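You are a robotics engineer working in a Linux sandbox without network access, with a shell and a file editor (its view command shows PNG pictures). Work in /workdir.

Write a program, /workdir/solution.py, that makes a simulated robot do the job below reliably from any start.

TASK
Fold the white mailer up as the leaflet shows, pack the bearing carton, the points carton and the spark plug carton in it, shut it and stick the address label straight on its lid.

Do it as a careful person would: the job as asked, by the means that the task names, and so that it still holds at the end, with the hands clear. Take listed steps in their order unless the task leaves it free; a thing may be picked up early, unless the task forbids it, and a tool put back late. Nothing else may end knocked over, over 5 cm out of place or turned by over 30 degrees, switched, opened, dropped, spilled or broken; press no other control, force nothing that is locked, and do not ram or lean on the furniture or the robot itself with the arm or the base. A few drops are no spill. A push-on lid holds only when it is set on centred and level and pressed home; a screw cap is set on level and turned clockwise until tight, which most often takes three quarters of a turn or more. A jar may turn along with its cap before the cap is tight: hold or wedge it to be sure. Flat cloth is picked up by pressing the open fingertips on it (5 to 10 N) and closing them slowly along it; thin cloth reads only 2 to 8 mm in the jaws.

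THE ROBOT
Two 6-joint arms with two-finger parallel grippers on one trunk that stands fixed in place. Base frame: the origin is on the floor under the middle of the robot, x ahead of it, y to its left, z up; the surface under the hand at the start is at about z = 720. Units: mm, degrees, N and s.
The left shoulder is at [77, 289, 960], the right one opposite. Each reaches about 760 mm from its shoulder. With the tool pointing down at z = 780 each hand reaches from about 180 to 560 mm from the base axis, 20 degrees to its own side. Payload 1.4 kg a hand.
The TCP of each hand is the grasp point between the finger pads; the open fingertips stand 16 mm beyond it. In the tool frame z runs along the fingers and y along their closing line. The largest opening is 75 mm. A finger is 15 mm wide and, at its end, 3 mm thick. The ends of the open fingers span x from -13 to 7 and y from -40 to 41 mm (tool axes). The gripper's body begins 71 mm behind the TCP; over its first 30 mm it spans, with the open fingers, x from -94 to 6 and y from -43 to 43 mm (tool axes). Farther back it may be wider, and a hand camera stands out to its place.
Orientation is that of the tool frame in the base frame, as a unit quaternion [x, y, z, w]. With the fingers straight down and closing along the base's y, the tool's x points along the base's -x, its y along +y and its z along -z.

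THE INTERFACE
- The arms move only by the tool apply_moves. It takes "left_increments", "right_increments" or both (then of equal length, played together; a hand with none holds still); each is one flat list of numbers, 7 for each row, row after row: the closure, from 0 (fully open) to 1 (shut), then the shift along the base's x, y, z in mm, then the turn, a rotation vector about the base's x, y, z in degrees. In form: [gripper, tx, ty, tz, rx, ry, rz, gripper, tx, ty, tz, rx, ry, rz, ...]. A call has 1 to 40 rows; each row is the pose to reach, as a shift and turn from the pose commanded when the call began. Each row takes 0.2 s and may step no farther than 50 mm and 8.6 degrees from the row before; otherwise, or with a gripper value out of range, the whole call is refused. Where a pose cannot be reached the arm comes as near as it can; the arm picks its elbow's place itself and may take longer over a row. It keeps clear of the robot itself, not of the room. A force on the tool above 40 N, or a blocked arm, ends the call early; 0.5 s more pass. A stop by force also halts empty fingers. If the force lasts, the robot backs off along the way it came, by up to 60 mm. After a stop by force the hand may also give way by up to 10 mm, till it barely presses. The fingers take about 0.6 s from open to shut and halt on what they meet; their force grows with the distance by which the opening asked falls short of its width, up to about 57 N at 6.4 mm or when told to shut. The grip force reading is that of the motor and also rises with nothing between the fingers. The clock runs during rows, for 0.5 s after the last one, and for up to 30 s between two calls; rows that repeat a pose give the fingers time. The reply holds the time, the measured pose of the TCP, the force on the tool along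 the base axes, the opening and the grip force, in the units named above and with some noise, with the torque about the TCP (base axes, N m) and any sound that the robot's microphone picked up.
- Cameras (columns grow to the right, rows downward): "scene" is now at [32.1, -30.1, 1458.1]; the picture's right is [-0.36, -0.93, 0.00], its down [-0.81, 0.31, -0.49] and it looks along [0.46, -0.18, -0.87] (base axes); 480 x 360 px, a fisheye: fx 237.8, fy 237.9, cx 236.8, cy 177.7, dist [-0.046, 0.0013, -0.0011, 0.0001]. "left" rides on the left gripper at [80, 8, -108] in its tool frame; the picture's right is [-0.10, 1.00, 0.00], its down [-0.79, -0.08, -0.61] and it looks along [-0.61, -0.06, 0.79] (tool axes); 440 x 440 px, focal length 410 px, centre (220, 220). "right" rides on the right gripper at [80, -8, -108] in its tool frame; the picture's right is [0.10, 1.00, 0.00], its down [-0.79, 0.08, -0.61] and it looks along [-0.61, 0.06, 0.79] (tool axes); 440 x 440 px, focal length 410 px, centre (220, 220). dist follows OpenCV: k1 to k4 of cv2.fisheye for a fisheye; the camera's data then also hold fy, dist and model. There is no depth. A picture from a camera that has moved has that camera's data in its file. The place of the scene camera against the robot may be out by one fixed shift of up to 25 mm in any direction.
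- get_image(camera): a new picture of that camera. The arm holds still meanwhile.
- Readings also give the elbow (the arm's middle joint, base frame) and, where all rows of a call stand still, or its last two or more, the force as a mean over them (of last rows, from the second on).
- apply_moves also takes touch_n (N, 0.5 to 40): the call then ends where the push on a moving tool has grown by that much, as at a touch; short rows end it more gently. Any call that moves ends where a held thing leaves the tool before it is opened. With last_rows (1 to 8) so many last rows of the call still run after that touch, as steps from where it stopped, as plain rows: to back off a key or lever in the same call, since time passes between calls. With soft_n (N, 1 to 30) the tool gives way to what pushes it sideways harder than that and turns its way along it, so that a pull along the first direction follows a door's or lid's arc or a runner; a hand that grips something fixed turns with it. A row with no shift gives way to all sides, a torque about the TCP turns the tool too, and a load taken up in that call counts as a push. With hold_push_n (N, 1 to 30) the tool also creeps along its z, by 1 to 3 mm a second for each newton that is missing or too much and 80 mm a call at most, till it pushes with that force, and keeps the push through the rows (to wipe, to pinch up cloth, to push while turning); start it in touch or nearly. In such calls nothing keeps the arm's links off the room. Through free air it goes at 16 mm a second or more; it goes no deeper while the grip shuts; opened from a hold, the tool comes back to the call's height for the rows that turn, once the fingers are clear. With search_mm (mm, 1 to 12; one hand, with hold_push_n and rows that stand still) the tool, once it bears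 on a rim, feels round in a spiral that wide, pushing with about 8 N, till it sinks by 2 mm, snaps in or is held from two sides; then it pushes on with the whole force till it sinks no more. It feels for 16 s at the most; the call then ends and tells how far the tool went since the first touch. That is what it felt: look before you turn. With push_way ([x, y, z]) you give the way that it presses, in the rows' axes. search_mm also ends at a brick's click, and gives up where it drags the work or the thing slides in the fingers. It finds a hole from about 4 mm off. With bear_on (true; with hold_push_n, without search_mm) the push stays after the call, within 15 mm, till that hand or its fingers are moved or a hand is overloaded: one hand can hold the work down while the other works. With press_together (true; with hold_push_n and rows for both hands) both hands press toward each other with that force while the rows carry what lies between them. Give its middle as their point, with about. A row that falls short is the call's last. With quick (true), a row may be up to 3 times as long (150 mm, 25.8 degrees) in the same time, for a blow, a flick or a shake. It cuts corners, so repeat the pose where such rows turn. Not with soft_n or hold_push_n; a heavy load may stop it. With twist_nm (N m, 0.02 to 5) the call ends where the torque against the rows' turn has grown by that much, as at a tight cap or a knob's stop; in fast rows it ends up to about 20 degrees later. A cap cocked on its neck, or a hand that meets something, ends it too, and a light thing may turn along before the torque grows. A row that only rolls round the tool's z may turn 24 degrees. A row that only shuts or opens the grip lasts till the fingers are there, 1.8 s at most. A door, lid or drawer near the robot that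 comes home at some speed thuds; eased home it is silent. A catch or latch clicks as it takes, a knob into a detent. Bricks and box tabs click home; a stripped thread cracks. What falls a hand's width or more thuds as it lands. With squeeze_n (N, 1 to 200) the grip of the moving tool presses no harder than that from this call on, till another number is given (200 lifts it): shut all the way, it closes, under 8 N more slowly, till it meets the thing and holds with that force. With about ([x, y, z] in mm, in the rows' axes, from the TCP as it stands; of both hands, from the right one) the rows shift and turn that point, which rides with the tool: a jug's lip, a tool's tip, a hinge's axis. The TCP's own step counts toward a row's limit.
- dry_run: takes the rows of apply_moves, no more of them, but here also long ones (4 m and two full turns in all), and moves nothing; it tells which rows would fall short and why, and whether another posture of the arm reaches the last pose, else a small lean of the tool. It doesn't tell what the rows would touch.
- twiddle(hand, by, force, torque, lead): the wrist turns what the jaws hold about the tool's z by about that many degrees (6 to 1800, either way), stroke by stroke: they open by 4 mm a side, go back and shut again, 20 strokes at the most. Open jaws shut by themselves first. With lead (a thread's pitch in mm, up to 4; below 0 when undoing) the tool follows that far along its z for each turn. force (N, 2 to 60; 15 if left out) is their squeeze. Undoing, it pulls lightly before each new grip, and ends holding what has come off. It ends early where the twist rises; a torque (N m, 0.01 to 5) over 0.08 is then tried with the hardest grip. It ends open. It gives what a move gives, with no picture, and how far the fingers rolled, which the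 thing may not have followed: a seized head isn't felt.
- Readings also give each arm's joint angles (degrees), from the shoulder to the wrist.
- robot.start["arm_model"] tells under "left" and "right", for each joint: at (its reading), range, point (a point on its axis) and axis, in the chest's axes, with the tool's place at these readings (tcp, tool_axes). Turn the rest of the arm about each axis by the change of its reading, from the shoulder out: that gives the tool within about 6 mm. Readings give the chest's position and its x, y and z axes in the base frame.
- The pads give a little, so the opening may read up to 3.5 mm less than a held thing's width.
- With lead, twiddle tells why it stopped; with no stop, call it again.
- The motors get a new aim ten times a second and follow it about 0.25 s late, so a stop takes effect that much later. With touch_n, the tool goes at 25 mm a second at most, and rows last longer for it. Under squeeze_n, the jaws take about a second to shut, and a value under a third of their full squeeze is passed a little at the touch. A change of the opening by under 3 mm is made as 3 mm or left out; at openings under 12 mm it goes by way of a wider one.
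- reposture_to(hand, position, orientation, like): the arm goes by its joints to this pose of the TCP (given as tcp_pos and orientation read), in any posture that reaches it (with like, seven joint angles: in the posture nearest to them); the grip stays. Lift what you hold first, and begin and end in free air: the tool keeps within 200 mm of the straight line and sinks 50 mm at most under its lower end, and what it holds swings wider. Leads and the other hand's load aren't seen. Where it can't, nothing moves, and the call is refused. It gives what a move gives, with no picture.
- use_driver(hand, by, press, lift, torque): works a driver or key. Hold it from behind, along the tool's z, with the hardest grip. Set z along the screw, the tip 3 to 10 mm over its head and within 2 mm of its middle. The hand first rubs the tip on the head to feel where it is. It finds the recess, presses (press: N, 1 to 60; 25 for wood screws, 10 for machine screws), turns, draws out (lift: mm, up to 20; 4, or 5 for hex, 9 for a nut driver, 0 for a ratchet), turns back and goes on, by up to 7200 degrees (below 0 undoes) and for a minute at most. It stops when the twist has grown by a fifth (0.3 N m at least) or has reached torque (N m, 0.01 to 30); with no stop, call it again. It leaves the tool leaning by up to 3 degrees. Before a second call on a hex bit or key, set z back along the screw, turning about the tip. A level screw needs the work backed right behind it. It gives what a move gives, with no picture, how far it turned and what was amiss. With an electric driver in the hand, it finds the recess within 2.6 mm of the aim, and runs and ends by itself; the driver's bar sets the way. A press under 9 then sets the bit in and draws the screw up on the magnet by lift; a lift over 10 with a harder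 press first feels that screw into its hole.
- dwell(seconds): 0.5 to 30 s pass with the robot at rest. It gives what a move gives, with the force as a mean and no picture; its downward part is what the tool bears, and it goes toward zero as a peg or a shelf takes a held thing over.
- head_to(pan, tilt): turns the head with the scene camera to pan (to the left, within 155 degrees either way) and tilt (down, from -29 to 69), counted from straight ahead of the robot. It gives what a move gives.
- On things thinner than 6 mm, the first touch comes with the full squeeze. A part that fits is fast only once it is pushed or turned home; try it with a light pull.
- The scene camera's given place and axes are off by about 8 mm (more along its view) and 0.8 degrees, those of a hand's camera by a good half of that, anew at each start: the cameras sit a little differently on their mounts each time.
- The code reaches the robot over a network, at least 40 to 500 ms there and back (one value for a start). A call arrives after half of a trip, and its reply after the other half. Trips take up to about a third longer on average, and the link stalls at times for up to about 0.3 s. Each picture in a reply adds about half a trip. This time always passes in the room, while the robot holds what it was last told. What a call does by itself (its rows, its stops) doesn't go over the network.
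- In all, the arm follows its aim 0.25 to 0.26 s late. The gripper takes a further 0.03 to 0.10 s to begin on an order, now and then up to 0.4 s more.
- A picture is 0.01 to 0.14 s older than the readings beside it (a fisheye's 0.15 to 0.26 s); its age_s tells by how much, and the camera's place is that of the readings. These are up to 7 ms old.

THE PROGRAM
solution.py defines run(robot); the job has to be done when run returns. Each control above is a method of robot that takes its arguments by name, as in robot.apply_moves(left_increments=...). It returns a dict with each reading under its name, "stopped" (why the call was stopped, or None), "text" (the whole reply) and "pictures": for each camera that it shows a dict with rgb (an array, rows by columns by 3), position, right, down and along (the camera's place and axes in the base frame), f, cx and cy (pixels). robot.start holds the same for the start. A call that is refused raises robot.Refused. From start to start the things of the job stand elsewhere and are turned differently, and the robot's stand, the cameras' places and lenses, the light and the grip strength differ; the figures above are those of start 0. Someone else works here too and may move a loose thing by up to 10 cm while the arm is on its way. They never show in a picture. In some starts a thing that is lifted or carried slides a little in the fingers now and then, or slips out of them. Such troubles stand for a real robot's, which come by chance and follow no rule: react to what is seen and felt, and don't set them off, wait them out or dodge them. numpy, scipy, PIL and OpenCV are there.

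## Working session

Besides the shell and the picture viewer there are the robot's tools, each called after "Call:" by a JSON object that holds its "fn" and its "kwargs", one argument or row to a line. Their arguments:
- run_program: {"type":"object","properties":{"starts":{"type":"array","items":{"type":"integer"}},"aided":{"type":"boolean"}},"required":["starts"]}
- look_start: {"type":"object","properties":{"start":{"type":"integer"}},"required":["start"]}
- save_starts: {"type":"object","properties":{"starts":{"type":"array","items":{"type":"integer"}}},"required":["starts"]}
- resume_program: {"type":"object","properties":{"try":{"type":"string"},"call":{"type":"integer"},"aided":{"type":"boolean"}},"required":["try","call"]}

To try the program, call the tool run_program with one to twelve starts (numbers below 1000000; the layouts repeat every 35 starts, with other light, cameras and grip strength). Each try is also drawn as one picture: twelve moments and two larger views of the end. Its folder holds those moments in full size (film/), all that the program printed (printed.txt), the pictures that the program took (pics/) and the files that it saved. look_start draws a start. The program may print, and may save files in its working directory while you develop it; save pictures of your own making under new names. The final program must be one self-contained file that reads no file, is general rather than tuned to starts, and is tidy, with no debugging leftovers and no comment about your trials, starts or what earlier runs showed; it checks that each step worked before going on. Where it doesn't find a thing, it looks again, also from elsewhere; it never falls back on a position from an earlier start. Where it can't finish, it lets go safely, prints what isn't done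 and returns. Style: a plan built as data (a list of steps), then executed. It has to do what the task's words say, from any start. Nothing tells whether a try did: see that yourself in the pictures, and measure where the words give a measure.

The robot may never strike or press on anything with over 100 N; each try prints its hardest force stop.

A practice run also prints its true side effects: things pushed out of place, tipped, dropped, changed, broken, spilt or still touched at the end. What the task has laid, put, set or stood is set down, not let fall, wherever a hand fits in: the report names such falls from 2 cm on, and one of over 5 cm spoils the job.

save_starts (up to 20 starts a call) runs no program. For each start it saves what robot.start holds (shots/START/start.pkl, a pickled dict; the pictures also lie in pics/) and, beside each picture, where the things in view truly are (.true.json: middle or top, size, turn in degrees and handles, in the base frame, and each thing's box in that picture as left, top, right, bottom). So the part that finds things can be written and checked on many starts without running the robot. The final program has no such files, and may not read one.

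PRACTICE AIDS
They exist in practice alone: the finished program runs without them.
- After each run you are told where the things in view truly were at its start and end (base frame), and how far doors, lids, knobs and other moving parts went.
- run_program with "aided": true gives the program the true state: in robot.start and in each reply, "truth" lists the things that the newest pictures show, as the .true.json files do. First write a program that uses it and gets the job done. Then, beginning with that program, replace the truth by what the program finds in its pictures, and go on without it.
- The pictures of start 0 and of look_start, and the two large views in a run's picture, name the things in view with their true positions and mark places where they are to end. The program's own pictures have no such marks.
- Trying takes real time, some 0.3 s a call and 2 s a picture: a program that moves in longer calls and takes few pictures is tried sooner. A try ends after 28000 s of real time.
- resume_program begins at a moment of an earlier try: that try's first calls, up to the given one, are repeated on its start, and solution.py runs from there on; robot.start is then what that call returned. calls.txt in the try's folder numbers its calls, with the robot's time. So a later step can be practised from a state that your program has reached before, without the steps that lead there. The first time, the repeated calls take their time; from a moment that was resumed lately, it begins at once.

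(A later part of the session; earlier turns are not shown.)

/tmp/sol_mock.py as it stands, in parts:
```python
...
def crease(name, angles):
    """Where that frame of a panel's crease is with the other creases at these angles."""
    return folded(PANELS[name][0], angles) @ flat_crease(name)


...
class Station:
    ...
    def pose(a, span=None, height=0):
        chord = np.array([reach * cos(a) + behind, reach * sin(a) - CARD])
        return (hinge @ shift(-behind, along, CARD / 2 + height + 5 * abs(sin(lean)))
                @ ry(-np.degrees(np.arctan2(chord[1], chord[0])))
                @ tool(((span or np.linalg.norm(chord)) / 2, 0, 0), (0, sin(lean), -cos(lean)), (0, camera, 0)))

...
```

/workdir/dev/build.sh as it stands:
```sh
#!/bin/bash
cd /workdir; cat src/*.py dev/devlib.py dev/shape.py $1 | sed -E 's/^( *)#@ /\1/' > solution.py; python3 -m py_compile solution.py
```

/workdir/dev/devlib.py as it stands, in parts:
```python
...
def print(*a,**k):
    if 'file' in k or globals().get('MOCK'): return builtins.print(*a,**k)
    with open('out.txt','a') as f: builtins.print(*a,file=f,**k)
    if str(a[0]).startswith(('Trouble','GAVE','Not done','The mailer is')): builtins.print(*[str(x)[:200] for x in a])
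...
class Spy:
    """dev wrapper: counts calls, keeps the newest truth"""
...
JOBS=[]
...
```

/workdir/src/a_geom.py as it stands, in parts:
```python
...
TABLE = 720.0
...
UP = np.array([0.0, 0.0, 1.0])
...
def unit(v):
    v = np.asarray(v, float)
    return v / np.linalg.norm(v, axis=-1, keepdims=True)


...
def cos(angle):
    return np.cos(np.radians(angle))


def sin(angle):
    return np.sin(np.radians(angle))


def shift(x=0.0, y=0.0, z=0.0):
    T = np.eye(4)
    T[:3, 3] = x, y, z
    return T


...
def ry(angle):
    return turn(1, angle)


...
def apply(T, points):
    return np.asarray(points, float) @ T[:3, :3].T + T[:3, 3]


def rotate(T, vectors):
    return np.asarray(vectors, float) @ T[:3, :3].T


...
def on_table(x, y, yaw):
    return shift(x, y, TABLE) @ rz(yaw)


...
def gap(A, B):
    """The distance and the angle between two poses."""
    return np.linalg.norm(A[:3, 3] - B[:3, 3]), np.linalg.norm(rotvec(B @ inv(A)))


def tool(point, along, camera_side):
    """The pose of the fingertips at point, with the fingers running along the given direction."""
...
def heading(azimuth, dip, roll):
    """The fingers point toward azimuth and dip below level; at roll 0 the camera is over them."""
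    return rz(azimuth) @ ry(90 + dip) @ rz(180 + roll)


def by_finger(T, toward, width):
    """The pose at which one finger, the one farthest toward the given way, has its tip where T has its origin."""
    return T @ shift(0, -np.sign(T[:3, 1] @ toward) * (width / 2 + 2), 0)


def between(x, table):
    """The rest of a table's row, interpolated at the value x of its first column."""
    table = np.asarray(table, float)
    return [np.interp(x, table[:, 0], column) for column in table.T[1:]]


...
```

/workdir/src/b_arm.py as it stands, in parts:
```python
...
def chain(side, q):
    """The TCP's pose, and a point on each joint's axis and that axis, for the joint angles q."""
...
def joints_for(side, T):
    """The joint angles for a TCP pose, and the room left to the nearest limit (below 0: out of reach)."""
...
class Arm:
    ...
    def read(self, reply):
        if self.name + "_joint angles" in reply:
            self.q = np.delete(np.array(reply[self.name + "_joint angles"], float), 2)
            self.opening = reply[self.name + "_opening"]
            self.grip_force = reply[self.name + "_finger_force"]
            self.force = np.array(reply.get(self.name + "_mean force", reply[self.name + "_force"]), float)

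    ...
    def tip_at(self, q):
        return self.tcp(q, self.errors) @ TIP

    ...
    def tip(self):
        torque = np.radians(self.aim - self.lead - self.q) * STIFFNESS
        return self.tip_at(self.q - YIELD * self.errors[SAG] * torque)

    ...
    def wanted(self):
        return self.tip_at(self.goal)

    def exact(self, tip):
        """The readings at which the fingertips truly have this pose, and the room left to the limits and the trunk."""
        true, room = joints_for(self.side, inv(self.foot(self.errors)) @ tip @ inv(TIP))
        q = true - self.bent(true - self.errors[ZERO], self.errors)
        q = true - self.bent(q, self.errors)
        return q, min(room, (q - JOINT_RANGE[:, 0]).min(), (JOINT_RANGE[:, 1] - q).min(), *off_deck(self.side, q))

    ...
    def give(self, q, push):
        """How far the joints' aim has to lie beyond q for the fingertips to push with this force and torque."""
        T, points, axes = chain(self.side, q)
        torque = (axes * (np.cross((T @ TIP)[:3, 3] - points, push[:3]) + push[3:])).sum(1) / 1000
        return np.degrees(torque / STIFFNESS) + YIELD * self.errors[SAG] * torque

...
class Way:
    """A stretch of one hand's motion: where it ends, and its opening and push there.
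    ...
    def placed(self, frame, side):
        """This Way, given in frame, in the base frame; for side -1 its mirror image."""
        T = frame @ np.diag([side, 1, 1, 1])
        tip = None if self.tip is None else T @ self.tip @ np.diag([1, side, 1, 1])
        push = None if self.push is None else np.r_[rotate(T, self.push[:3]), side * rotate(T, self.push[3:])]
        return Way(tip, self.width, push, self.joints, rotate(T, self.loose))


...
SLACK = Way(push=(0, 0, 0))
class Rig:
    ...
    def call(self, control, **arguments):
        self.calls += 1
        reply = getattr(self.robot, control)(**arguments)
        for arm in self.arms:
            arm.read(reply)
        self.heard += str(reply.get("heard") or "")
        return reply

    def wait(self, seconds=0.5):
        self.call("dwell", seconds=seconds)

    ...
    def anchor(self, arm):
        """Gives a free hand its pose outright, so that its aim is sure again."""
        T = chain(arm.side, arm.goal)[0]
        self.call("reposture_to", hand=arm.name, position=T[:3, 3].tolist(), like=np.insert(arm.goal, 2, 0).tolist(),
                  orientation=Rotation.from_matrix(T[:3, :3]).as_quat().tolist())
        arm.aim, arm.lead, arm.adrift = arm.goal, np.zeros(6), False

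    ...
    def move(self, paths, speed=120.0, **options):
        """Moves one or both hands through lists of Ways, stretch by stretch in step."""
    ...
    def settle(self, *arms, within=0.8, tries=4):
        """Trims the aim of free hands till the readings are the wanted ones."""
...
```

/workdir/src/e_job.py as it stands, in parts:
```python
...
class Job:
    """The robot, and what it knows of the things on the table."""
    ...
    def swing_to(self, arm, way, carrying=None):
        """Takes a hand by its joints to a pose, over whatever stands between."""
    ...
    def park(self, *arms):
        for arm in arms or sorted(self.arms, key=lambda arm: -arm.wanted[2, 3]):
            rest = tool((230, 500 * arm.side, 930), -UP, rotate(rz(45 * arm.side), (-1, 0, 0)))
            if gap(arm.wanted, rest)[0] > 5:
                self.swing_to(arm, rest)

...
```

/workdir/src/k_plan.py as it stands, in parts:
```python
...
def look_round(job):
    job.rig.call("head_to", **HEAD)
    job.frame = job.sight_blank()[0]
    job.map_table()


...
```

```bash
cd /workdir; sed -n '95,206p;324,349p' src/c_see.py
```

```text
def edge_points(polygon, step=4.0):
    """Points along a counter-clockwise outline in the plane z = 0, and the outward normals there."""
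    corners = np.c_[polygon, np.zeros(len(polygon))]
    runs = np.roll(corners, -1, 0) - corners
    counts = (np.linalg.norm(runs, axis=1) / step).astype(int)
    shares = np.concatenate([(np.arange(count) + 0.5) / count for count in counts if count])
    corners, runs = np.repeat(corners, counts, 0), np.repeat(runs, counts, 0)
    return corners + shares[:, None] * runs, unit(np.cross(runs, UP))


def placed_edges(poses, points, normals):
    """Edge points, their normals and their tangents, each taken to the base frame by its pose."""
    turned = lambda vectors: (poses[..., :3, :3] @ vectors[..., None])[..., 0]
    return turned(points) + poses[..., :3, 3], turned(normals), turned(np.cross(UP, normals))


def seen_edges(view, points, normals, tangents):
    """The pixels of edge points, and the way outward across the edge there."""
    uv = view.project(points)
    across, along = (unit(view.project(points + way) - uv + 1e-9) for way in (normals, tangents))
    return uv, unit(across - along * (across * along).sum(1, keepdims=True) + 1e-9)


def outline(view, faces, step=4.0):
    """The edge points that lie on the faces' common outline in a view: their faces' numbers, the points, their normals."""
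    edges = [edge_points(polygon, step) for _, polygon in faces]
    numbers = np.repeat(np.arange(len(faces)), [len(points) for points, _ in edges])
    points, normals = (np.vstack(part) for part in zip(*edges))
    uv, across = seen_edges(view, *placed_edges(np.array([T for T, _ in faces])[numbers], points, normals))
    mask = view.cover(faces, 3)
    outside = np.all([map_coordinates(mask, 3 * (uv + d * across).T[::-1] + 1, order=0, cval=1) == 0 for d in (0.6, 1.8, 3)], 0)
    return numbers[outside], points[outside], normals[outside]


def seek(view, parts, frame, reach, yaws, step):
    """Tries a grid of shifts and turns of frame for the one at which outlines stand out best.

    Each part is an image and a function that gives, for a frame, faces that are bright in it.
    """
    pixels = step * view.focal[0] / np.linalg.norm(frame[:3, 3] - view.pose[:3, 3])
    parts = [(blur(image, 0.7 * pixels), faces_at) for image, faces_at in parts]
    line = np.arange(-int(reach / step), int(reach / step) + 1) * step
    shifts, best = np.array([(x, y, 0) for x in line for y in line]), (-np.inf, frame)
    for yaw in yaws:
        scores = np.zeros(len(shifts))
        for image, faces_at in parts:
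            faces = faces_at(frame @ rz(yaw))
            numbers, points, normals = outline(view, faces, 2 * step)
            edges = placed_edges(np.array([T for T, _ in faces])[numbers], points, normals)
            uv, across = view.project(edges[0] + shifts[:, None]), 1.3 * pixels * seen_edges(view, *edges)[1]
            fall = (sample(image, uv - across) - sample(image, uv + across)) * sample(view.free, uv + across)
            scores += fall.sum(1) / max(len(points), 1)
        if scores.max() > best[0]:
            best = scores.max(), shift(*shifts[scores.argmax()]) @ frame @ rz(yaw)
    return best[1]


def find_edges(view, image, edges, reach):
    """Seeks, across each edge, the steepest outward fall of image: which are found, where, and the way across."""
    uv, across = seen_edges(view, *edges)
    offsets = np.arange(-reach - 1, reach + 1.01, 0.25)
    line = uv[:, None] + across[:, None] * offsets[:, None]
    profile = sample(image, line)
    fall = profile[:, :-8] - profile[:, 8:]
    best = fall.argmax(1)
    found = (fall.max(1) > 0.15) & (sample(view.free, line).min(1) > 0.99) & (best > 0) & (best < fall.shape[1] - 1)
    return found, uv + across * offsets[4:-4][best][:, None], across


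def fit_shape(view, image, faces_at, x, spread, reaches):
    """Fits the parameters x of faces_at(x), which may move by about spread, to the outline in an image.

    Gives the parameters, the information on them and the share of the visible outline that fits.
    """
    prior, spread = np.array(x, float), np.array(spread, float)
    for reach in reaches:
        numbers, points, normals = outline(view, faces_at(x))
        edges_at = lambda x: placed_edges(np.array([T for T, _ in faces_at(x)])[numbers], points, normals)
        found, seen, across = find_edges(view, image, edges_at(x), reach)
        if found.sum() < 12:
            return prior, np.zeros((len(x), len(x))), 0.0
        misses = lambda x: ((view.project(edges_at(x)[0][found]) - seen[found]) * across[found]).sum(1)
        slope = (np.array([misses(x + d) for d in np.eye(len(x)) * 0.01]) - misses(x)).T / 0.01
        for _ in range(3):
            miss = misses(x)
            weight = 1 / (1 + (miss / (0.25 * reach)) ** 2)
            information = slope.T @ (weight[:, None] * slope)
            x = x - np.linalg.solve(information + np.diag(spread ** -2), slope.T @ (weight * miss) + (x - prior) / spread ** 2)
    uv, across = seen_edges(view, *edges_at(x))
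    visible = np.minimum(*(sample(view.free, uv + d * across) for d in (-reach - 1, reach + 1))) > 0.99
    return x, information, (np.abs(misses(x)) < 0.5 * reach).sum() / max(visible.sum(), 1)


def fit_place(view, image, faces_at, frame, rise=0.01):
    """Fits the place and turn of a level thing, and its height by about rise: its frame, and the share that fits."""
    frame_of = lambda x: shift(*x[:3]) @ frame @ rz(x[3])
    x, _, share = fit_shape(view, image, lambda x: faces_at(frame_of(x)), np.zeros(4), (20, 20, rise, 10),
                            (3, 2, 2) if view.fisheye else (10, 7, 5, 3, 3))
    return frame_of(x), share


# ---------------------------------------------------------------- finding things

BLANK = mirrored([
    (0, -111.5), (4, -112.3), (7.2, -114.5), (9.3, -118), (10, -122.3), (99.5, -122.3), (100, -120.5), (133, -118),
    (157.6, -104.1), (157.6, -68), (153.7, -64.3), (153.7, -63.3), (165, -63.3), (165, -59), (230.3, -56), (230.3, -44),
    (233, -43), (233, -22), (230.3, -21), (230.3, 21), (233, 22), (233, 43), (230.3, 44), (230.3, 56), (165, 59.2),
    (165, 63.3), (153.7, 63.3), (153.7, 64.3), (157.6, 68), (157.6, 104.3), (133, 118.7), (101, 120.8), (100, 122.4),
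    (97, 123.5), (101, 126.7), (109, 130.6), (115.3, 135.3), (121.7, 141.5), (133.6, 157), (144.2, 176), (144.2, 217.7),
    (94, 235.2), (93.5, 242.5), (87.8, 242.5), (87.8, 277), (86.3, 283.5), (82, 290), (76, 294.8), (68, 297.3), (0, 297.3)])
LABEL, FEEDER = (90, 60), (118, 120, 75)



def mailer_faces(frame, angles):
    poses = {name: frame @ folded(name, angles) for name in PANELS}
    return [(poses[name] @ shift(z=z), PANELS[name][3]) for name in PANELS for z in (0, CARD)]


def best_angle(view, frame, angles, name, tried):
    """Of some angles of a crease, the one at which the mailer best covers the card that is seen."""
    card = np.clip((view.blue - view.red) / 0.63, 0, 1) * (view.light > 0.75)
    evidence = (card - 0.55) * view.free
    scores = [(view.cover(mailer_faces(frame, {**angles, name: a})) * evidence).sum() - 0.05 * abs(a - angles.get(name, 0))
              for a in tried]
    return tried[int(np.argmax(scores))]


def fit_mailer(view, frame, angles, spreads):
    """The mailer's frame and angles, of which those in spreads are unsure by so much; and the share that fits."""
    frame_of = lambda x: shift(*x[:2]) @ frame @ rz(x[2])
    angles_of = lambda x: {**angles, **dict(zip(spreads, x[3:]))}
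    x, information, share = fit_shape(
        view, view.card, lambda x: mailer_faces(frame_of(x), angles_of(x)),
        np.r_[0, 0, 0, [angles.get(name, 0.0) for name in spreads]], (10, 10, 4, *spreads.values()), (4, 3, 2, 2))
    return frame_of(x), angles_of(x), share
```

```bash
cd /workdir; grep -h -A1 "STOP.*block" runs/08[3-5]*/out.txt runs/07*/out.txt | cut -c1-220; echo; tail -n 6 runs/083_start17/moves.txt | cut -c1-200; echo; tail -n 5 runs/083_start14/moves.txt | cut -c1-260; ls runs | tail -n 12
```

```text
   [542] STOP stopped in row 6 (right hand): the arm was blocked; the commanded pose is now the measured one
Trouble as I tried to fold the back wall up: a move was cut short: stopped in row 6 (right hand): the arm was blocked; the commanded pose is now the measured one.
--
   [316] STOP stopped in row 2 (left hand): the arm was blocked (hand on something outside); the commanded pose is now the measured one
Trouble as I tried to fold the front wall up: a move was cut short: stopped in row 2 (left hand): the arm was blocked (hand on something outside); the commanded pose is now the measured one.
--
   [318] STOP stopped in row 2 (left hand): the arm was blocked (hand on something outside); the commanded pose is now the measured one
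   stop dev ('l', array([-1.5, -2.9, -3.3, -8.1,  2.8, -2.6]), array([81., 14.]), array([ 52.,  22., 133.,  -1.,  96., -42.]))
--
   [319] STOP stopped in row 2 (left hand): the arm was blocked (hand on something outside); the commanded pose is now the measured one
   stop dev ('l', array([-1.6, -2.6, -3.1, -8.4,  2.3, -2.6]), array([78., 14.]), array([ 52.,  21., 133.,  -0.,  96., -42.]))

300 l want[ -45. -119.   70.] miss[-2. -2. -1.] push[0. 0. 0.] w26 g0
303 l want[ -45. -119.   10.] miss[-6. -4. -0.] push[0. 0. 0.] w26 g0
312 l want[ -45. -102.   18.] miss[-3. -4. -2.] push[-0.   1.2  3.3] w23 g1
313 l want[-44. -98.  27.] miss[-5. -5. -2.] push[0.2 2.3 3.4] w23 g2
314 l want[-44. -92.  34.] miss[-6. -6. -3.] push[0.5 3.6 2.9] w24 g2
315 l want[-43. -86.  41.] miss[-7. -6. -3.] push[0.9 4.9 2.6] w24 g3

537 r want[45. 46. 53.] miss[ 0. -5. -4.] push[0. 0. 0.] w0 g41
538 r want[45. 29. 34.] miss[ 0.  2. -2.] push[-0.  -1.6 -4.7] w0 g41
539 l want[-90. -36.  76.] miss[-3.  3. -2.] push[ 0.7  2.  -2.1] w3 g30 r want[45. 27. 31.] miss[-1.  5.  1.] push[  0.1  -3.5 -10.2] w0 g41
540 l want[-90. -37.  73.] miss[-3.  5.  1.] push[ 1.1  1.7 -0.3] w3 g30 r want[45. 24. 29.] miss[-2.  8.  4.] push[  0.4  -3.6 -10.1] w0 g41
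541 l want[-90. -39.  71.] miss[-3.  7.  3.] push[1.9 1.3 0.9] w3 g31 r want[45. 22. 26.] miss[-1.  9.  6.] push[  0.5  -3.9 -10.3] w0 g41
079_start8
080_start8
081_start8
082_start8
083_start0
083_start14
083_start17
083_start18
083_start21
083_start6
084_start17
085_start17
```

```bash
cd /workdir; grep -n -A8 "def heading\|def tool\|def by_finger" src/a_geom.py | head -50; cat > dev/x.py <<'EOF'
def run(robot):
    job=Job(Spy(robot)); JOBS[:]=[job]; look_round(job); arm=job.left; rig=job.rig
    c=apply(job.frame,(0,30,0)); print(c)
    for dip,roll,az,rate in ((40,90,-20,6),(60,90,-20,6),(40,90,-20,1.5),(50,0,-20,6)):
        T=shift(c[0],c[1],TABLE+8)@heading(az,dip,roll)
        try:
            job.swing_to(arm,Way(shift(z=70)@T,0)); rig.move({arm:[T]}); rig.settle(arm)
        except Failed as e: print('no',e); continue
        q0=arm.q.copy(); p0=chain(1,arm.aim)[0]; k=0
        while k*rate<190:
            n=int(12/rate)
            r=rig.call('apply_moves',left_increments=[v for i in range(1,n+1) for v in (1,0,0,-rate*i,0,0,0)]); k+=n
            print(dip,roll,rate,k*rate,'F',arm.force,'dz',round(chain(1,arm.q)[0][2,3]-p0[2,3]),'dq',(joints_for(1,shift(z=-k*rate)@p0)[0]-arm.q).round(),r['stopped'])
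            if r['stopped']: break
        if not r['stopped']: rig.call('apply_moves',left_increments=[v for i in range(1,11) for v in (1,0,0,k*rate*i/10,0,0,0)])
        arm.goal=arm.q.copy(); arm.aim=arm.q.copy(); arm.lead=np.zeros(6); arm.adrift=True
        rig.move({arm:[shift(z=90)@T]}); rig.anchor(arm)
EOF
dev/build.sh dev/x.py
```

```text
123:def tool(point, along, camera_side):
124-    """The pose of the fingertips at point, with the fingers running along the given direction."""
125-    z = unit(along)
126-    x = unit(np.asarray(camera_side, float) - z * np.dot(camera_side, z))
127-    T = shift(*point)
128-    T[:3, :3] = np.c_[x, np.cross(z, x), z]
129-    return T
130-
131-
132:def heading(azimuth, dip, roll):
133-    """The fingers point toward azimuth and dip below level; at roll 0 the camera is over them."""
134-    return rz(azimuth) @ ry(90 + dip) @ rz(180 + roll)
135-
136-
137:def by_finger(T, toward, width):
138-    """The pose at which one finger, the one farthest toward the given way, has its tip where T has its origin."""
139-    return T @ shift(0, -np.sign(T[:3, 1] @ toward) * (width / 2 + 2), 0)
140-
141-
142-def between(x, table):
143-    """The rest of a table's row, interpolated at the value x of its first column."""
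144-    table = np.asarray(table, float)
145-    return [np.interp(x, table[:, 0], column) for column in table.T[1:]]
```

Call:
{"fn": "run_program", "kwargs": {
  "starts": [18],
  "aided": true
}}

```text
start 18: the program ran to its end; ended at 118 s after 76 calls; force stops 2, the hardest at 42 N; side effects: none; picture: runs/086_start18/film.png
truly, at the start (base frame, mm): white mailer middle [434.0, 31.0, 721.0], turned -88.0 degrees; bearing carton middle [612.0, 225.0, 729.0], turned 66.0 degrees; white mailer inside top [438.0, 31.0, 723.0], turned -88.0 degrees; points carton middle [446.0, -271.0, 730.0], turned -70.0 degrees; spark plug carton middle [565.0, 334.0, 732.0], turned -166.0 degrees; address label middle [598.0, -321.0, 795.0], turned -72.0 degrees; white mailer right front ear middle [347.0, -100.0, 721.0], turned to -0.0 degrees (shut 90.0, open 0.0); white mailer front wall middle [342.0, 28.0, 721.0], turned to 0.0 degrees (shut 90.0, open 0.0); white mailer right outer wall middle [438.0, -103.0, 721.0], turned to 0.0 degrees (shut 90.0, open 0.0); white mailer right wall top middle [439.0, -137.0, 721.0], turned to 0.0 degrees (shut 90.0, open 0.0); white mailer right inner wall middle [440.0, -171.0, 721.0], turned to 0.0 degrees (shut 90.0, open 0.0); white mailer left front ear middle [339.0, 155.0, 721.0], turned to -0.0 degrees (shut 90.0, open 0.0); white mailer right back ear middle [529.0, -94.0, 721.0], turned to 0.0 degrees (shut 90.0, open 0.0); white mailer left inner wall middle [428.0, 232.0, 721.0], turned to 0.0 degrees (shut 90.0, open 0.0); white mailer back wall middle [526.0, 33.0, 721.0], turned to -0.0 degrees (shut 90.0, open 0.0); white mailer left outer wall middle [430.0, 164.0, 721.0], turned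 to 0.0 degrees (shut 90.0, open 0.0)
truly, at the end (base frame, mm): white mailer middle [552.0, -24.0, 722.0], turned -84.0 degrees; bearing carton middle [617.0, 226.0, 729.0], turned 70.0 degrees; white mailer inside top [556.0, -24.0, 723.0], turned -84.0 degrees; points carton middle [446.0, -271.0, 730.0], turned -70.0 degrees; spark plug carton middle [565.0, 334.0, 732.0], turned -166.0 degrees; address label middle [598.0, -321.0, 795.0], turned -72.0 degrees; white mailer front wall middle [461.0, -33.0, 722.0], turned to -0.0 degrees (shut 90.0, open 0.0); white mailer left outer wall middle [539.0, 109.0, 722.0], turned to -0.0 degrees (shut 90.0, open 0.0); white mailer left back ear middle [630.0, 111.0, 722.0], turned to 0.1 degrees (shut 90.0, open 0.0); white mailer right front ear middle [474.0, -160.0, 722.0], turned to 0.0 degrees (shut 90.0, open 0.0); white mailer back wall middle [644.0, -15.0, 721.0], turned to 0.0 degrees (shut 90.0, open 0.0); white mailer right outer wall middle [565.0, -158.0, 722.0], turned to 0.0 degrees (shut 90.0, open 0.0); white mailer right back ear middle [655.0, -142.0, 722.0], turned to 0.0 degrees (shut 90.0, open 0.0); white mailer left lid wing middle [723.0, 108.0, 722.0], turned to 0.0 degrees (shut 90.0, open 0.0); white mailer lid middle [734.0, -6.0, 722.0], turned to 0.0 degrees (shut 90.0, open 0.0); white mailer right inner wall middle [572.0, -224.0, 722.0], turned to 0.0 degrees (shut 90.0, open 0.0)
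truly, parts that move: white mailer right front ear turns from 90 (shut) to 0 (open) degrees: -0 at the start, -0 to -0 on the way, 0 at the end; white mailer front wall turns from 90 (shut) to 0 (open) degrees: 0 at the start, 0 to 0 on the way, -0 at the end; white mailer right outer wall turns from 90 (shut) to 0 (open) degrees: 0 at the start, 0 to 0 on the way, 0 at the end; white mailer right wall top turns from 90 (shut) to 0 (open) degrees: 0 at the start, 0 to 0 on the way, 0 at the end; white mailer right inner wall turns from 90 (shut) to 0 (open) degrees: 0 at the start, 0 to 0 on the way, 0 at the end; white mailer left front ear turns from 90 (shut) to 0 (open) degrees: -0 at the start, -0 to -0 on the way, -0 at the end; white mailer right back ear turns from 90 (shut) to 0 (open) degrees: 0 at the start, 0 to 0 on the way, 0 at the end; white mailer left inner wall turns from 90 (shut) to 0 (open) degrees: 0 at the start, 0 to 0 on the way, -0 at the end
```

```bash
cd /workdir; cut -c1-190 runs/086_start18/out.txt | grep -v "^    "
```

```text
[454.9  43.1 720. ]
40 90 6 12 F [-0.8  0.5  2. ] dz -8 dq [-0.  1. -1. -1.  1.  1.] None
40 90 6 24 F [-0.3  0.8  1.3] dz -24 dq [-0.  1. -1. -2.  0.  0.] None
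40 90 6 36 F [-0.2  1.1  2.2] dz -31 dq [-0.  2. -1. -1.  0.  0.] None
40 90 6 48 F [-1.9  1.5  4.9] dz -33 dq [-0.  2. -0.  1.  0.  0.] None
40 90 6 60 F [-2.   0.9  5. ] dz -34 dq [-0.  2. -0.  3.  0. -0.] None
40 90 6 72 F [-4.2  0.6 11. ] dz -35 dq [-0.  3. -1.  4.  0.  0.] None
40 90 6 84 F [-7.1  1.1 16.3] dz -34 dq [-0.  4. -1.  6. -1.  2.] None
40 90 6 96 F [-8.1  1.9 18.9] dz -31 dq [-0.  5. -0.  9. -2.  3.] None
40 90 6 108 F [-9.5  2.8 21.3] dz -30 dq [-0.  5. -0. 11. -3.  3.] None
40 90 6 120 F [-9.3  3.2 22.8] dz -27 dq [-0.  6. -0. 13. -3.  4.] None
40 90 6 132 F [-11.4   3.1  25.5] dz -24 dq [-0.  6. -0. 16. -3.  5.] None
40 90 6 144 F [-12.3   6.   32.2] dz -21 dq [-0.  7.  0. 17. -4.  5.] None
40 90 6 156 F [-12.9   5.8  35.2] dz -24 dq [-0.  8.  1. 16. -4.  5.] None
   [29] STOP stopped in row 2 (left hand): the force on the tool passed its limit at 42 N (the readings are from after the stop); the commanded pose is now the measured one
40 90 6 168 F [-3.1  0.4  6.7] dz -13 dq [-0. 11. -0. 17. -4.  5.] stopped in row 2 (left hand): the force on the tool passed its limit at 42 N (the readings are from after the stop); the co
60 90 6 12 F [ 0.5 -0.2  1.3] dz -8 dq [-0.  1.  1. -1. -0.  0.] None
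60 90 6 24 F [-0.4  0.3  0.4] dz -17 dq [-0.  1.  0. -1. -0.  0.] None
60 90 6 36 F [-1.1 -0.7  1.6] dz -28 dq [-0.  1.  0. -1. -0.  0.] None
60 90 6 48 F [-4.5  1.8  7. ] dz -29 dq [-0.  2. -0.  1.  0.  0.] None
60 90 6 60 F [-4.7  2.7  8.5] dz -30 dq [-0.  3. -0.  2.  1. -0.] None
60 90 6 72 F [-4.2  2.5 10.7] dz -32 dq [-0.  4.  0.  4.  1. -0.] None
60 90 6 84 F [-5.   3.4 12.3] dz -33 dq [-0.  4.  0.  6.  2. -1.] None
60 90 6 96 F [-4.9  2.2 12.2] dz -34 dq [-0.  4.  1.  8.  2. -1.] None
60 90 6 108 F [-5.9  3.1 12.8] dz -36 dq [-0.  5.  1. 10.  2. -1.] None
60 90 6 120 F [-5.3  2.2 15.5] dz -38 dq [-0.  5.  1. 11.  2. -1.] None
   [52] STOP stopped in row 2 (left hand): the arm was blocked; the commanded pose is now the measured one
60 90 6 132 F [-0.6  0.   1.9] dz -34 dq [-0.  5.  2. 15.  2. -2.] stopped in row 2 (left hand): the arm was blocked; the commanded pose is now the measured one
40 90 1.5 12.0 F [-1.6  1.   1.4] dz -10 dq [ 0.  1. -1. -1.  0.  0.] None
40 90 1.5 24.0 F [-0.4 -0.7  1.2] dz -22 dq [ 0.  1. -0. -1.  0.  0.] None
40 90 1.5 36.0 F [0.1 0.9 1.9] dz -29 dq [ 0.  2. -1. -1.  0.  0.] None
40 90 1.5 48.0 F [-1.7  1.   4. ] dz -31 dq [ 0.  2. -0.  1.  0. -0.] None
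40 90 1.5 60.0 F [-3.   1.7  6.7] dz -33 dq [ 0.  2. -0.  3.  0. -0.] None
40 90 1.5 72.0 F [-5.3  1.8 10.7] dz -34 dq [ 0.  3. -1.  5.  0. -1.] None
40 90 1.5 84.0 F [-11.4   3.3  18.4] dz -35 dq [-0.  4. -2.  7. -1.  1.] None
40 90 1.5 96.0 F [-16.7   3.4  25.3] dz -34 dq [-1.  5. -2.  9. -3.  2.] None
40 90 1.5 108.0 F [-18.6   4.4  26.3] dz -33 dq [-1.  5. -2. 12. -4.  4.] None
   [74] STOP stopped in row 7 (left hand): the force on the tool passed its limit at 42 N (the readings are from after the stop); the commanded pose is now the measured one
40 90 1.5 120.0 F [-3.5  2.4  5. ] dz -26 dq [-1.  7. -4. 16. -4.  4.] stopped in row 7 (left hand): the force on the tool passed its limit at 42 N (the readings are from after the stop); th
no the left hand can't reach [455.  43. 798.]
```

```bash
cd /workdir; cat > dev/x.py <<'EOF'
def run(robot):
    job=Job(Spy(robot)); JOBS[:]=[job]; rig=job.rig; arm=job.left; job.park()
    for dip,roll,az,x,step,up in ((35,90,-20,520,1,0),(35,90,-20,520,3,0),(50,90,-20,480,1,0),(65,180,-20,450,1,.4),(80,180,-20,400,1,.45)):
        T=shift(x,60,TABLE+8)@heading(az,dip,roll)
        try:
            job.swing_to(arm,Way(shift(z=70)@T,0)); rig.move({arm:[T]}); rig.settle(arm)
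            for k in range(15):
                rig.move({arm:[shift(z=-4*k)@T]}); rig.wait()
                if arm.tip[2,3]-arm.wanted[2,3]>9: break
            rig.move({arm:[shift(z=(arm.tip-arm.wanted)[2,3])@arm.wanted]}); last=None
            for F in np.arange(2,30,step):
                rig.move({arm:[Way(push=(up*F,0,-F))]}); rig.wait(.5)
                prev,last=last,(dip,F,arm.force.round(1),np.round(gap(chain(1,arm.aim)[0],chain(1,arm.q)[0])),(arm.aim-arm.q).round(1),(arm.tip-arm.wanted)[:3,3].round())
            print('ok',*last)
        except Failed as e: print(*prev); print(*last); print('no',str(e)[:90])
        arm.goal=arm.q.copy(); arm.push=np.zeros(6); arm.adrift=True
        rig.move({arm:[SLACK,shift(z=90)@T]}); rig.anchor(arm)
EOF
dev/build.sh dev/x.py
```

```text
(no output)
```

Call:
{"fn": "run_program", "kwargs": {
  "starts": [18]
}}

```text
start 18: the program ran to its end; ended at 335 s after 290 calls; force stops 0; side effects: none; picture: runs/087_start18/film.png
truly, at the start (base frame, mm): white mailer middle [434.0, 31.0, 721.0], turned -88.0 degrees; bearing carton middle [612.0, 225.0, 729.0], turned 66.0 degrees; white mailer inside top [438.0, 31.0, 723.0], turned -88.0 degrees; points carton middle [446.0, -271.0, 730.0], turned -70.0 degrees; spark plug carton middle [565.0, 334.0, 732.0], turned -166.0 degrees; address label middle [598.0, -321.0, 795.0], turned -72.0 degrees; white mailer right front ear middle [347.0, -100.0, 721.0], turned to -0.0 degrees (shut 90.0, open 0.0); white mailer front wall middle [342.0, 28.0, 721.0], turned to 0.0 degrees (shut 90.0, open 0.0); white mailer right outer wall middle [438.0, -103.0, 721.0], turned to 0.0 degrees (shut 90.0, open 0.0); white mailer right wall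 top middle [439.0, -137.0, 721.0], turned to 0.0 degrees (shut 90.0, open 0.0); white mailer right inner wall middle [440.0, -171.0, 721.0], turned to 0.0 degrees (shut 90.0, open 0.0); white mailer left front ear middle [339.0, 155.0, 721.0], turned to -0.0 degrees (shut 90.0, open 0.0); white mailer right back ear middle [529.0, -94.0, 721.0], turned to 0.0 degrees (shut 90.0, open 0.0); white mailer left inner wall middle [428.0, 232.0, 721.0], turned to 0.0 degrees (shut 90.0, open 0.0); white mailer back wall middle [526.0, 33.0, 721.0], turned to -0.0 degrees (shut 90.0, open 0.0); white mailer left outer wall middle [430.0, 164.0, 721.0], turned to 0.0 degrees (shut 90.0, open 0.0)
truly, at the end (base frame, mm): white mailer middle [462.0, 25.0, 721.0], turned -88.0 degrees; bearing carton middle [612.0, 225.0, 729.0], turned 66.0 degrees; white mailer inside top [466.0, 25.0, 723.0], turned -88.0 degrees; points carton middle [446.0, -271.0, 730.0], turned -70.0 degrees; spark plug carton middle [565.0, 334.0, 732.0], turned -166.0 degrees; address label middle [598.0, -321.0, 795.0], turned -72.0 degrees; white mailer front wall middle [370.0, 22.0, 722.0], turned to 0.0 degrees (shut 90.0, open 0.0); white mailer left front ear middle [367.0, 149.0, 722.0], turned to 0.0 degrees (shut 90.0, open 0.0); white mailer left outer wall middle [457.0, 159.0, 722.0], turned to 0.0 degrees (shut 90.0, open 0.0); white mailer left wall top middle [456.0, 193.0, 722.0], turned to -0.0 degrees (shut 90.0, open 0.0); white mailer back wall middle [554.0, 28.0, 721.0], turned to -0.0 degrees (shut 90.0, open 0.0); white mailer right front ear middle [375.0, -105.0, 722.0], turned to 0.0 degrees (shut 90.0, open 0.0); white mailer right outer wall middle [466.0, -109.0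, 722.0], turned to 0.0 degrees (shut 90.0, open 0.0); white mailer left inner wall middle [455.0, 226.0, 722.0], turned to -0.0 degrees (shut 90.0, open 0.0); white mailer left back ear middle [548.0, 156.0, 722.0], turned to 0.0 degrees (shut 90.0, open 0.0); white mailer right back ear middle [557.0, -99.0, 722.0], turned to 0.0 degrees (shut 90.0, open 0.0)
truly, parts that move: white mailer right front ear turns from 90 (shut) to 0 (open) degrees: -0 at the start, -0 to -0 on the way, 0 at the end; white mailer front wall turns from 90 (shut) to 0 (open) degrees: 0 at the start, 0 to 0 on the way, 0 at the end; white mailer right outer wall turns from 90 (shut) to 0 (open) degrees: 0 at the start, 0 to 0 on the way, 0 at the end; white mailer right wall top turns from 90 (shut) to 0 (open) degrees: 0 at the start, 0 to 0 on the way, 0 at the end; white mailer right inner wall turns from 90 (shut) to 0 (open) degrees: 0 at the start, 0 to 0 on the way, 0 at the end; white mailer left front ear turns from 90 (shut) to 0 (open) degrees: -0 at the start, -0 to -0 on the way, 0 at the end; white mailer right back ear turns from 90 (shut) to 0 (open) degrees: 0 at the start, 0 to 0 on the way, 0 at the end; white mailer left inner wall turns from 90 (shut) to 0 (open) degrees: 0 at the start, 0 to 0 on the way, -0 at the end
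```

```bash
cd /workdir; cut -c1-190 runs/087_start18/out.txt
```

```text
   [44] STOP stopped in row 1 (left hand): the arm was blocked (hand on something outside); the commanded pose is now the measured one
   stop dev ('l', array([-0.1,  1.8,  2. , 12.1,  1.3, -1.8]), array([87., 16.]), array([ 24.,  59., 122., -56.,  93.,  93.]))
35 6 [ 1.9 -1.1  3.6] [61. 12.] [-0.1  1.1  1.5  8.9  1.  -1.3] [ 0. -0.  3.]
35 7 [ 1.6 -1.2  5. ] [71. 14.] [ 0.   1.5  1.7 10.2  1.1 -1.5] [1. 0. 3.]
no a move was cut short: stopped in row 1 (left hand): the arm was blocked (hand on something
   [81] STOP stopped in row 2 (left hand): the arm was blocked (hand on something outside); the commanded pose is now the measured one
   stop dev ('l', array([ 0.1,  1.9,  2.1, 11.9,  1.3, -1.8]), array([88., 16.]), array([ 24.,  59., 122., -56.,  93.,  93.]))
35 2 [ 1.1 -0.2  0.2] [19.  4.] [-0.  -0.4  0.8  3.8  0.5 -0.4] [-0.  0.  1.]
35 5 [ 1.6 -0.9  3. ] [51. 10.] [-0.   0.8  1.3  7.5  0.8 -1. ] [ 1. -0.  3.]
no a move was cut short: stopped in row 2 (left hand): the arm was blocked (hand on something
   [127] STOP stopped in row 1 (left hand): the arm was blocked; the commanded pose is now the measured one
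   stop dev ('l', array([ 0.1,  2. ,  2.3, 11. ,  1.5, -1.8]), array([86., 15.]), array([ 26.,  48., 123., -32.,  93.,  95.]))
50 7 [ 2.4 -1.   4. ] [62. 12.] [ 0.1  1.3  1.7  8.4  1.  -1.4] [ 0. -2.  2.]
50 8 [ 2.4 -1.   4.7] [71. 13.] [ 0.1  1.7  2.   9.3  1.2 -1.5] [ 0. -2.  2.]
no a move was cut short: stopped in row 1 (left hand): the arm was blocked; the commanded pos
ok 65 29 [-9.8  0.5 25.8] [74. 10.] [-1.6  6.9  2.1 -1.9  6.1 -1.1] [2. 1. 3.]
ok 80 29 [-6.8  0.5 14.6] [40.  3.] [-1.3  4.5  1.1 -4.7  2.7 -0.7] [60. -3.  2.]
```

```bash
cd /workdir; cat > dev/t.py <<'EOF'
exec(open('/workdir/dev/pose.py').read())
arm=ARM[1]; hinge=crease('front',{})
FS=[on_table(416,20,-90),on_table(416,100,-80),on_table(400,180,-71),on_table(420,-30,-95)]
def fork(a,lean,y,dt=0):
    tilt, reach, usual = between(a, ((15, 30, 50, 24), (70, 14, 50, 24), (80, 14, 48, 28), (110, 14, 41, 40))); tilt+=dt
    along = unit((-sin(tilt), lean, -cos(tilt)))
    point = apply(ry(-a), (61, y, -1.4)) + 11 * along if a < 90 - tilt else apply(ry(-a), (reach, y, -1.4))
    return Way(hinge @ by_finger(tool(point, along, (0, -1, 0)), (1, 0, 0), usual), usual, rotate(hinge@ry(-a),UP))
def dev(way,B,arm=arm):
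    w=way.placed(B,arm.side); q,room=arm.exact(w.tip); g=arm.give(q,w.push*6)
    return gap(chain(arm.side,q)[0],chain(arm.side,q+g)[0])[0]/6, min(room,arm.exact(arm.tip_at(q+g))[1])
print(rotate(hinge,(0,1,0)))
for y in (-45,45):
  for a in (20,35,50,70,90,110,130):
    print(y,a,*['| %.1f: %s r%d'%(l,'/'.join('%.0f'%dev(fork(a,l,y),B)[0] for B in FS),min(dev(fork(a,l,y),B)[1] for B in FS)) for l in (-.6,0,.4,.8,1.2)])
EOF
python3 dev/t.py
```

```text
[1. 0. 0.]
-45 20 | -0.6: 5/5/5/6 r20 | 0.0: 6/5/4/6 r8 | 0.4: 8/7/6/9 r-3 | 0.8: 10/9/8/10 r-9 | 1.2: 9/9/8/10 r-25
-45 35 | -0.6: 6/5/5/6 r24 | 0.0: 7/6/5/7 r17 | 0.4: 9/8/8/10 r6 | 0.8: 11/10/9/11 r0 | 1.2: 10/10/9/11 r-2
-45 50 | -0.6: 6/5/5/6 r21 | 0.0: 7/7/6/8 r28 | 0.4: 10/9/9/10 r16 | 0.8: 11/11/10/11 r5 | 1.2: 11/10/10/11 r2
-45 70 | -0.6: 6/5/5/6 r13 | 0.0: 8/8/7/8 r41 | 0.4: 10/10/10/10 r24 | 0.8: 11/11/11/11 r14 | 1.2: 11/10/10/11 r10
-45 90 | -0.6: 5/5/5/5 r8 | 0.0: 8/7/7/8 r44 | 0.4: 9/9/9/9 r27 | 0.8: 10/9/10/10 r18 | 1.2: 9/9/9/9 r15
-45 110 | -0.6: 5/5/5/5 r4 | 0.0: 6/6/6/6 r47 | 0.4: 7/7/7/7 r30 | 0.8: 7/7/7/7 r22 | 1.2: 7/7/7/7 r19
-45 130 | -0.6: 4/4/4/4 r-6 | 0.0: 4/4/4/4 r48 | 0.4: 4/4/4/4 r32 | 0.8: 4/4/5/4 r25 | 1.2: 5/5/5/5 r22
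45 20 | -0.6: 6/6/5/6 r-14 | 0.0: 6/5/5/7 r9 | 0.4: 8/7/6/9 r10 | 0.8: 10/9/8/11 r5 | 1.2: 11/10/9/11 r-2
45 35 | -0.6: 6/6/5/6 r-16 | 0.0: 7/6/5/7 r19 | 0.4: 9/8/7/10 r20 | 0.8: 11/10/9/11 r15 | 1.2: 11/10/10/12 r10
45 50 | -0.6: 6/6/5/6 r-25 | 0.0: 7/7/6/8 r30 | 0.4: 10/9/8/10 r32 | 0.8: 11/10/10/11 r20 | 1.2: 11/11/10/12 r13
45 70 | -0.6: 6/6/5/6 r-41 | 0.0: 8/7/7/8 r42 | 0.4: 9/9/8/10 r40 | 0.8: 10/10/10/11 r26 | 1.2: 11/10/10/11 r19
45 90 | -0.6: 5/5/5/5 r-56 | 0.0: 7/7/6/7 r37 | 0.4: 8/8/8/9 r42 | 0.8: 9/9/8/9 r29 | 1.2: 9/9/9/9 r22
45 110 | -0.6: 5/5/5/5 r-66 | 0.0: 6/5/5/6 r32 | 0.4: 6/6/6/6 r45 | 0.8: 7/6/6/7 r32 | 1.2: 7/7/7/7 r26
45 130 | -0.6: 4/4/4/4 r-72 | 0.0: 4/4/4/4 r29 | 0.4: 4/4/4/4 r47 | 0.8: 4/4/4/4 r34 | 1.2: 5/4/4/5 r29
```

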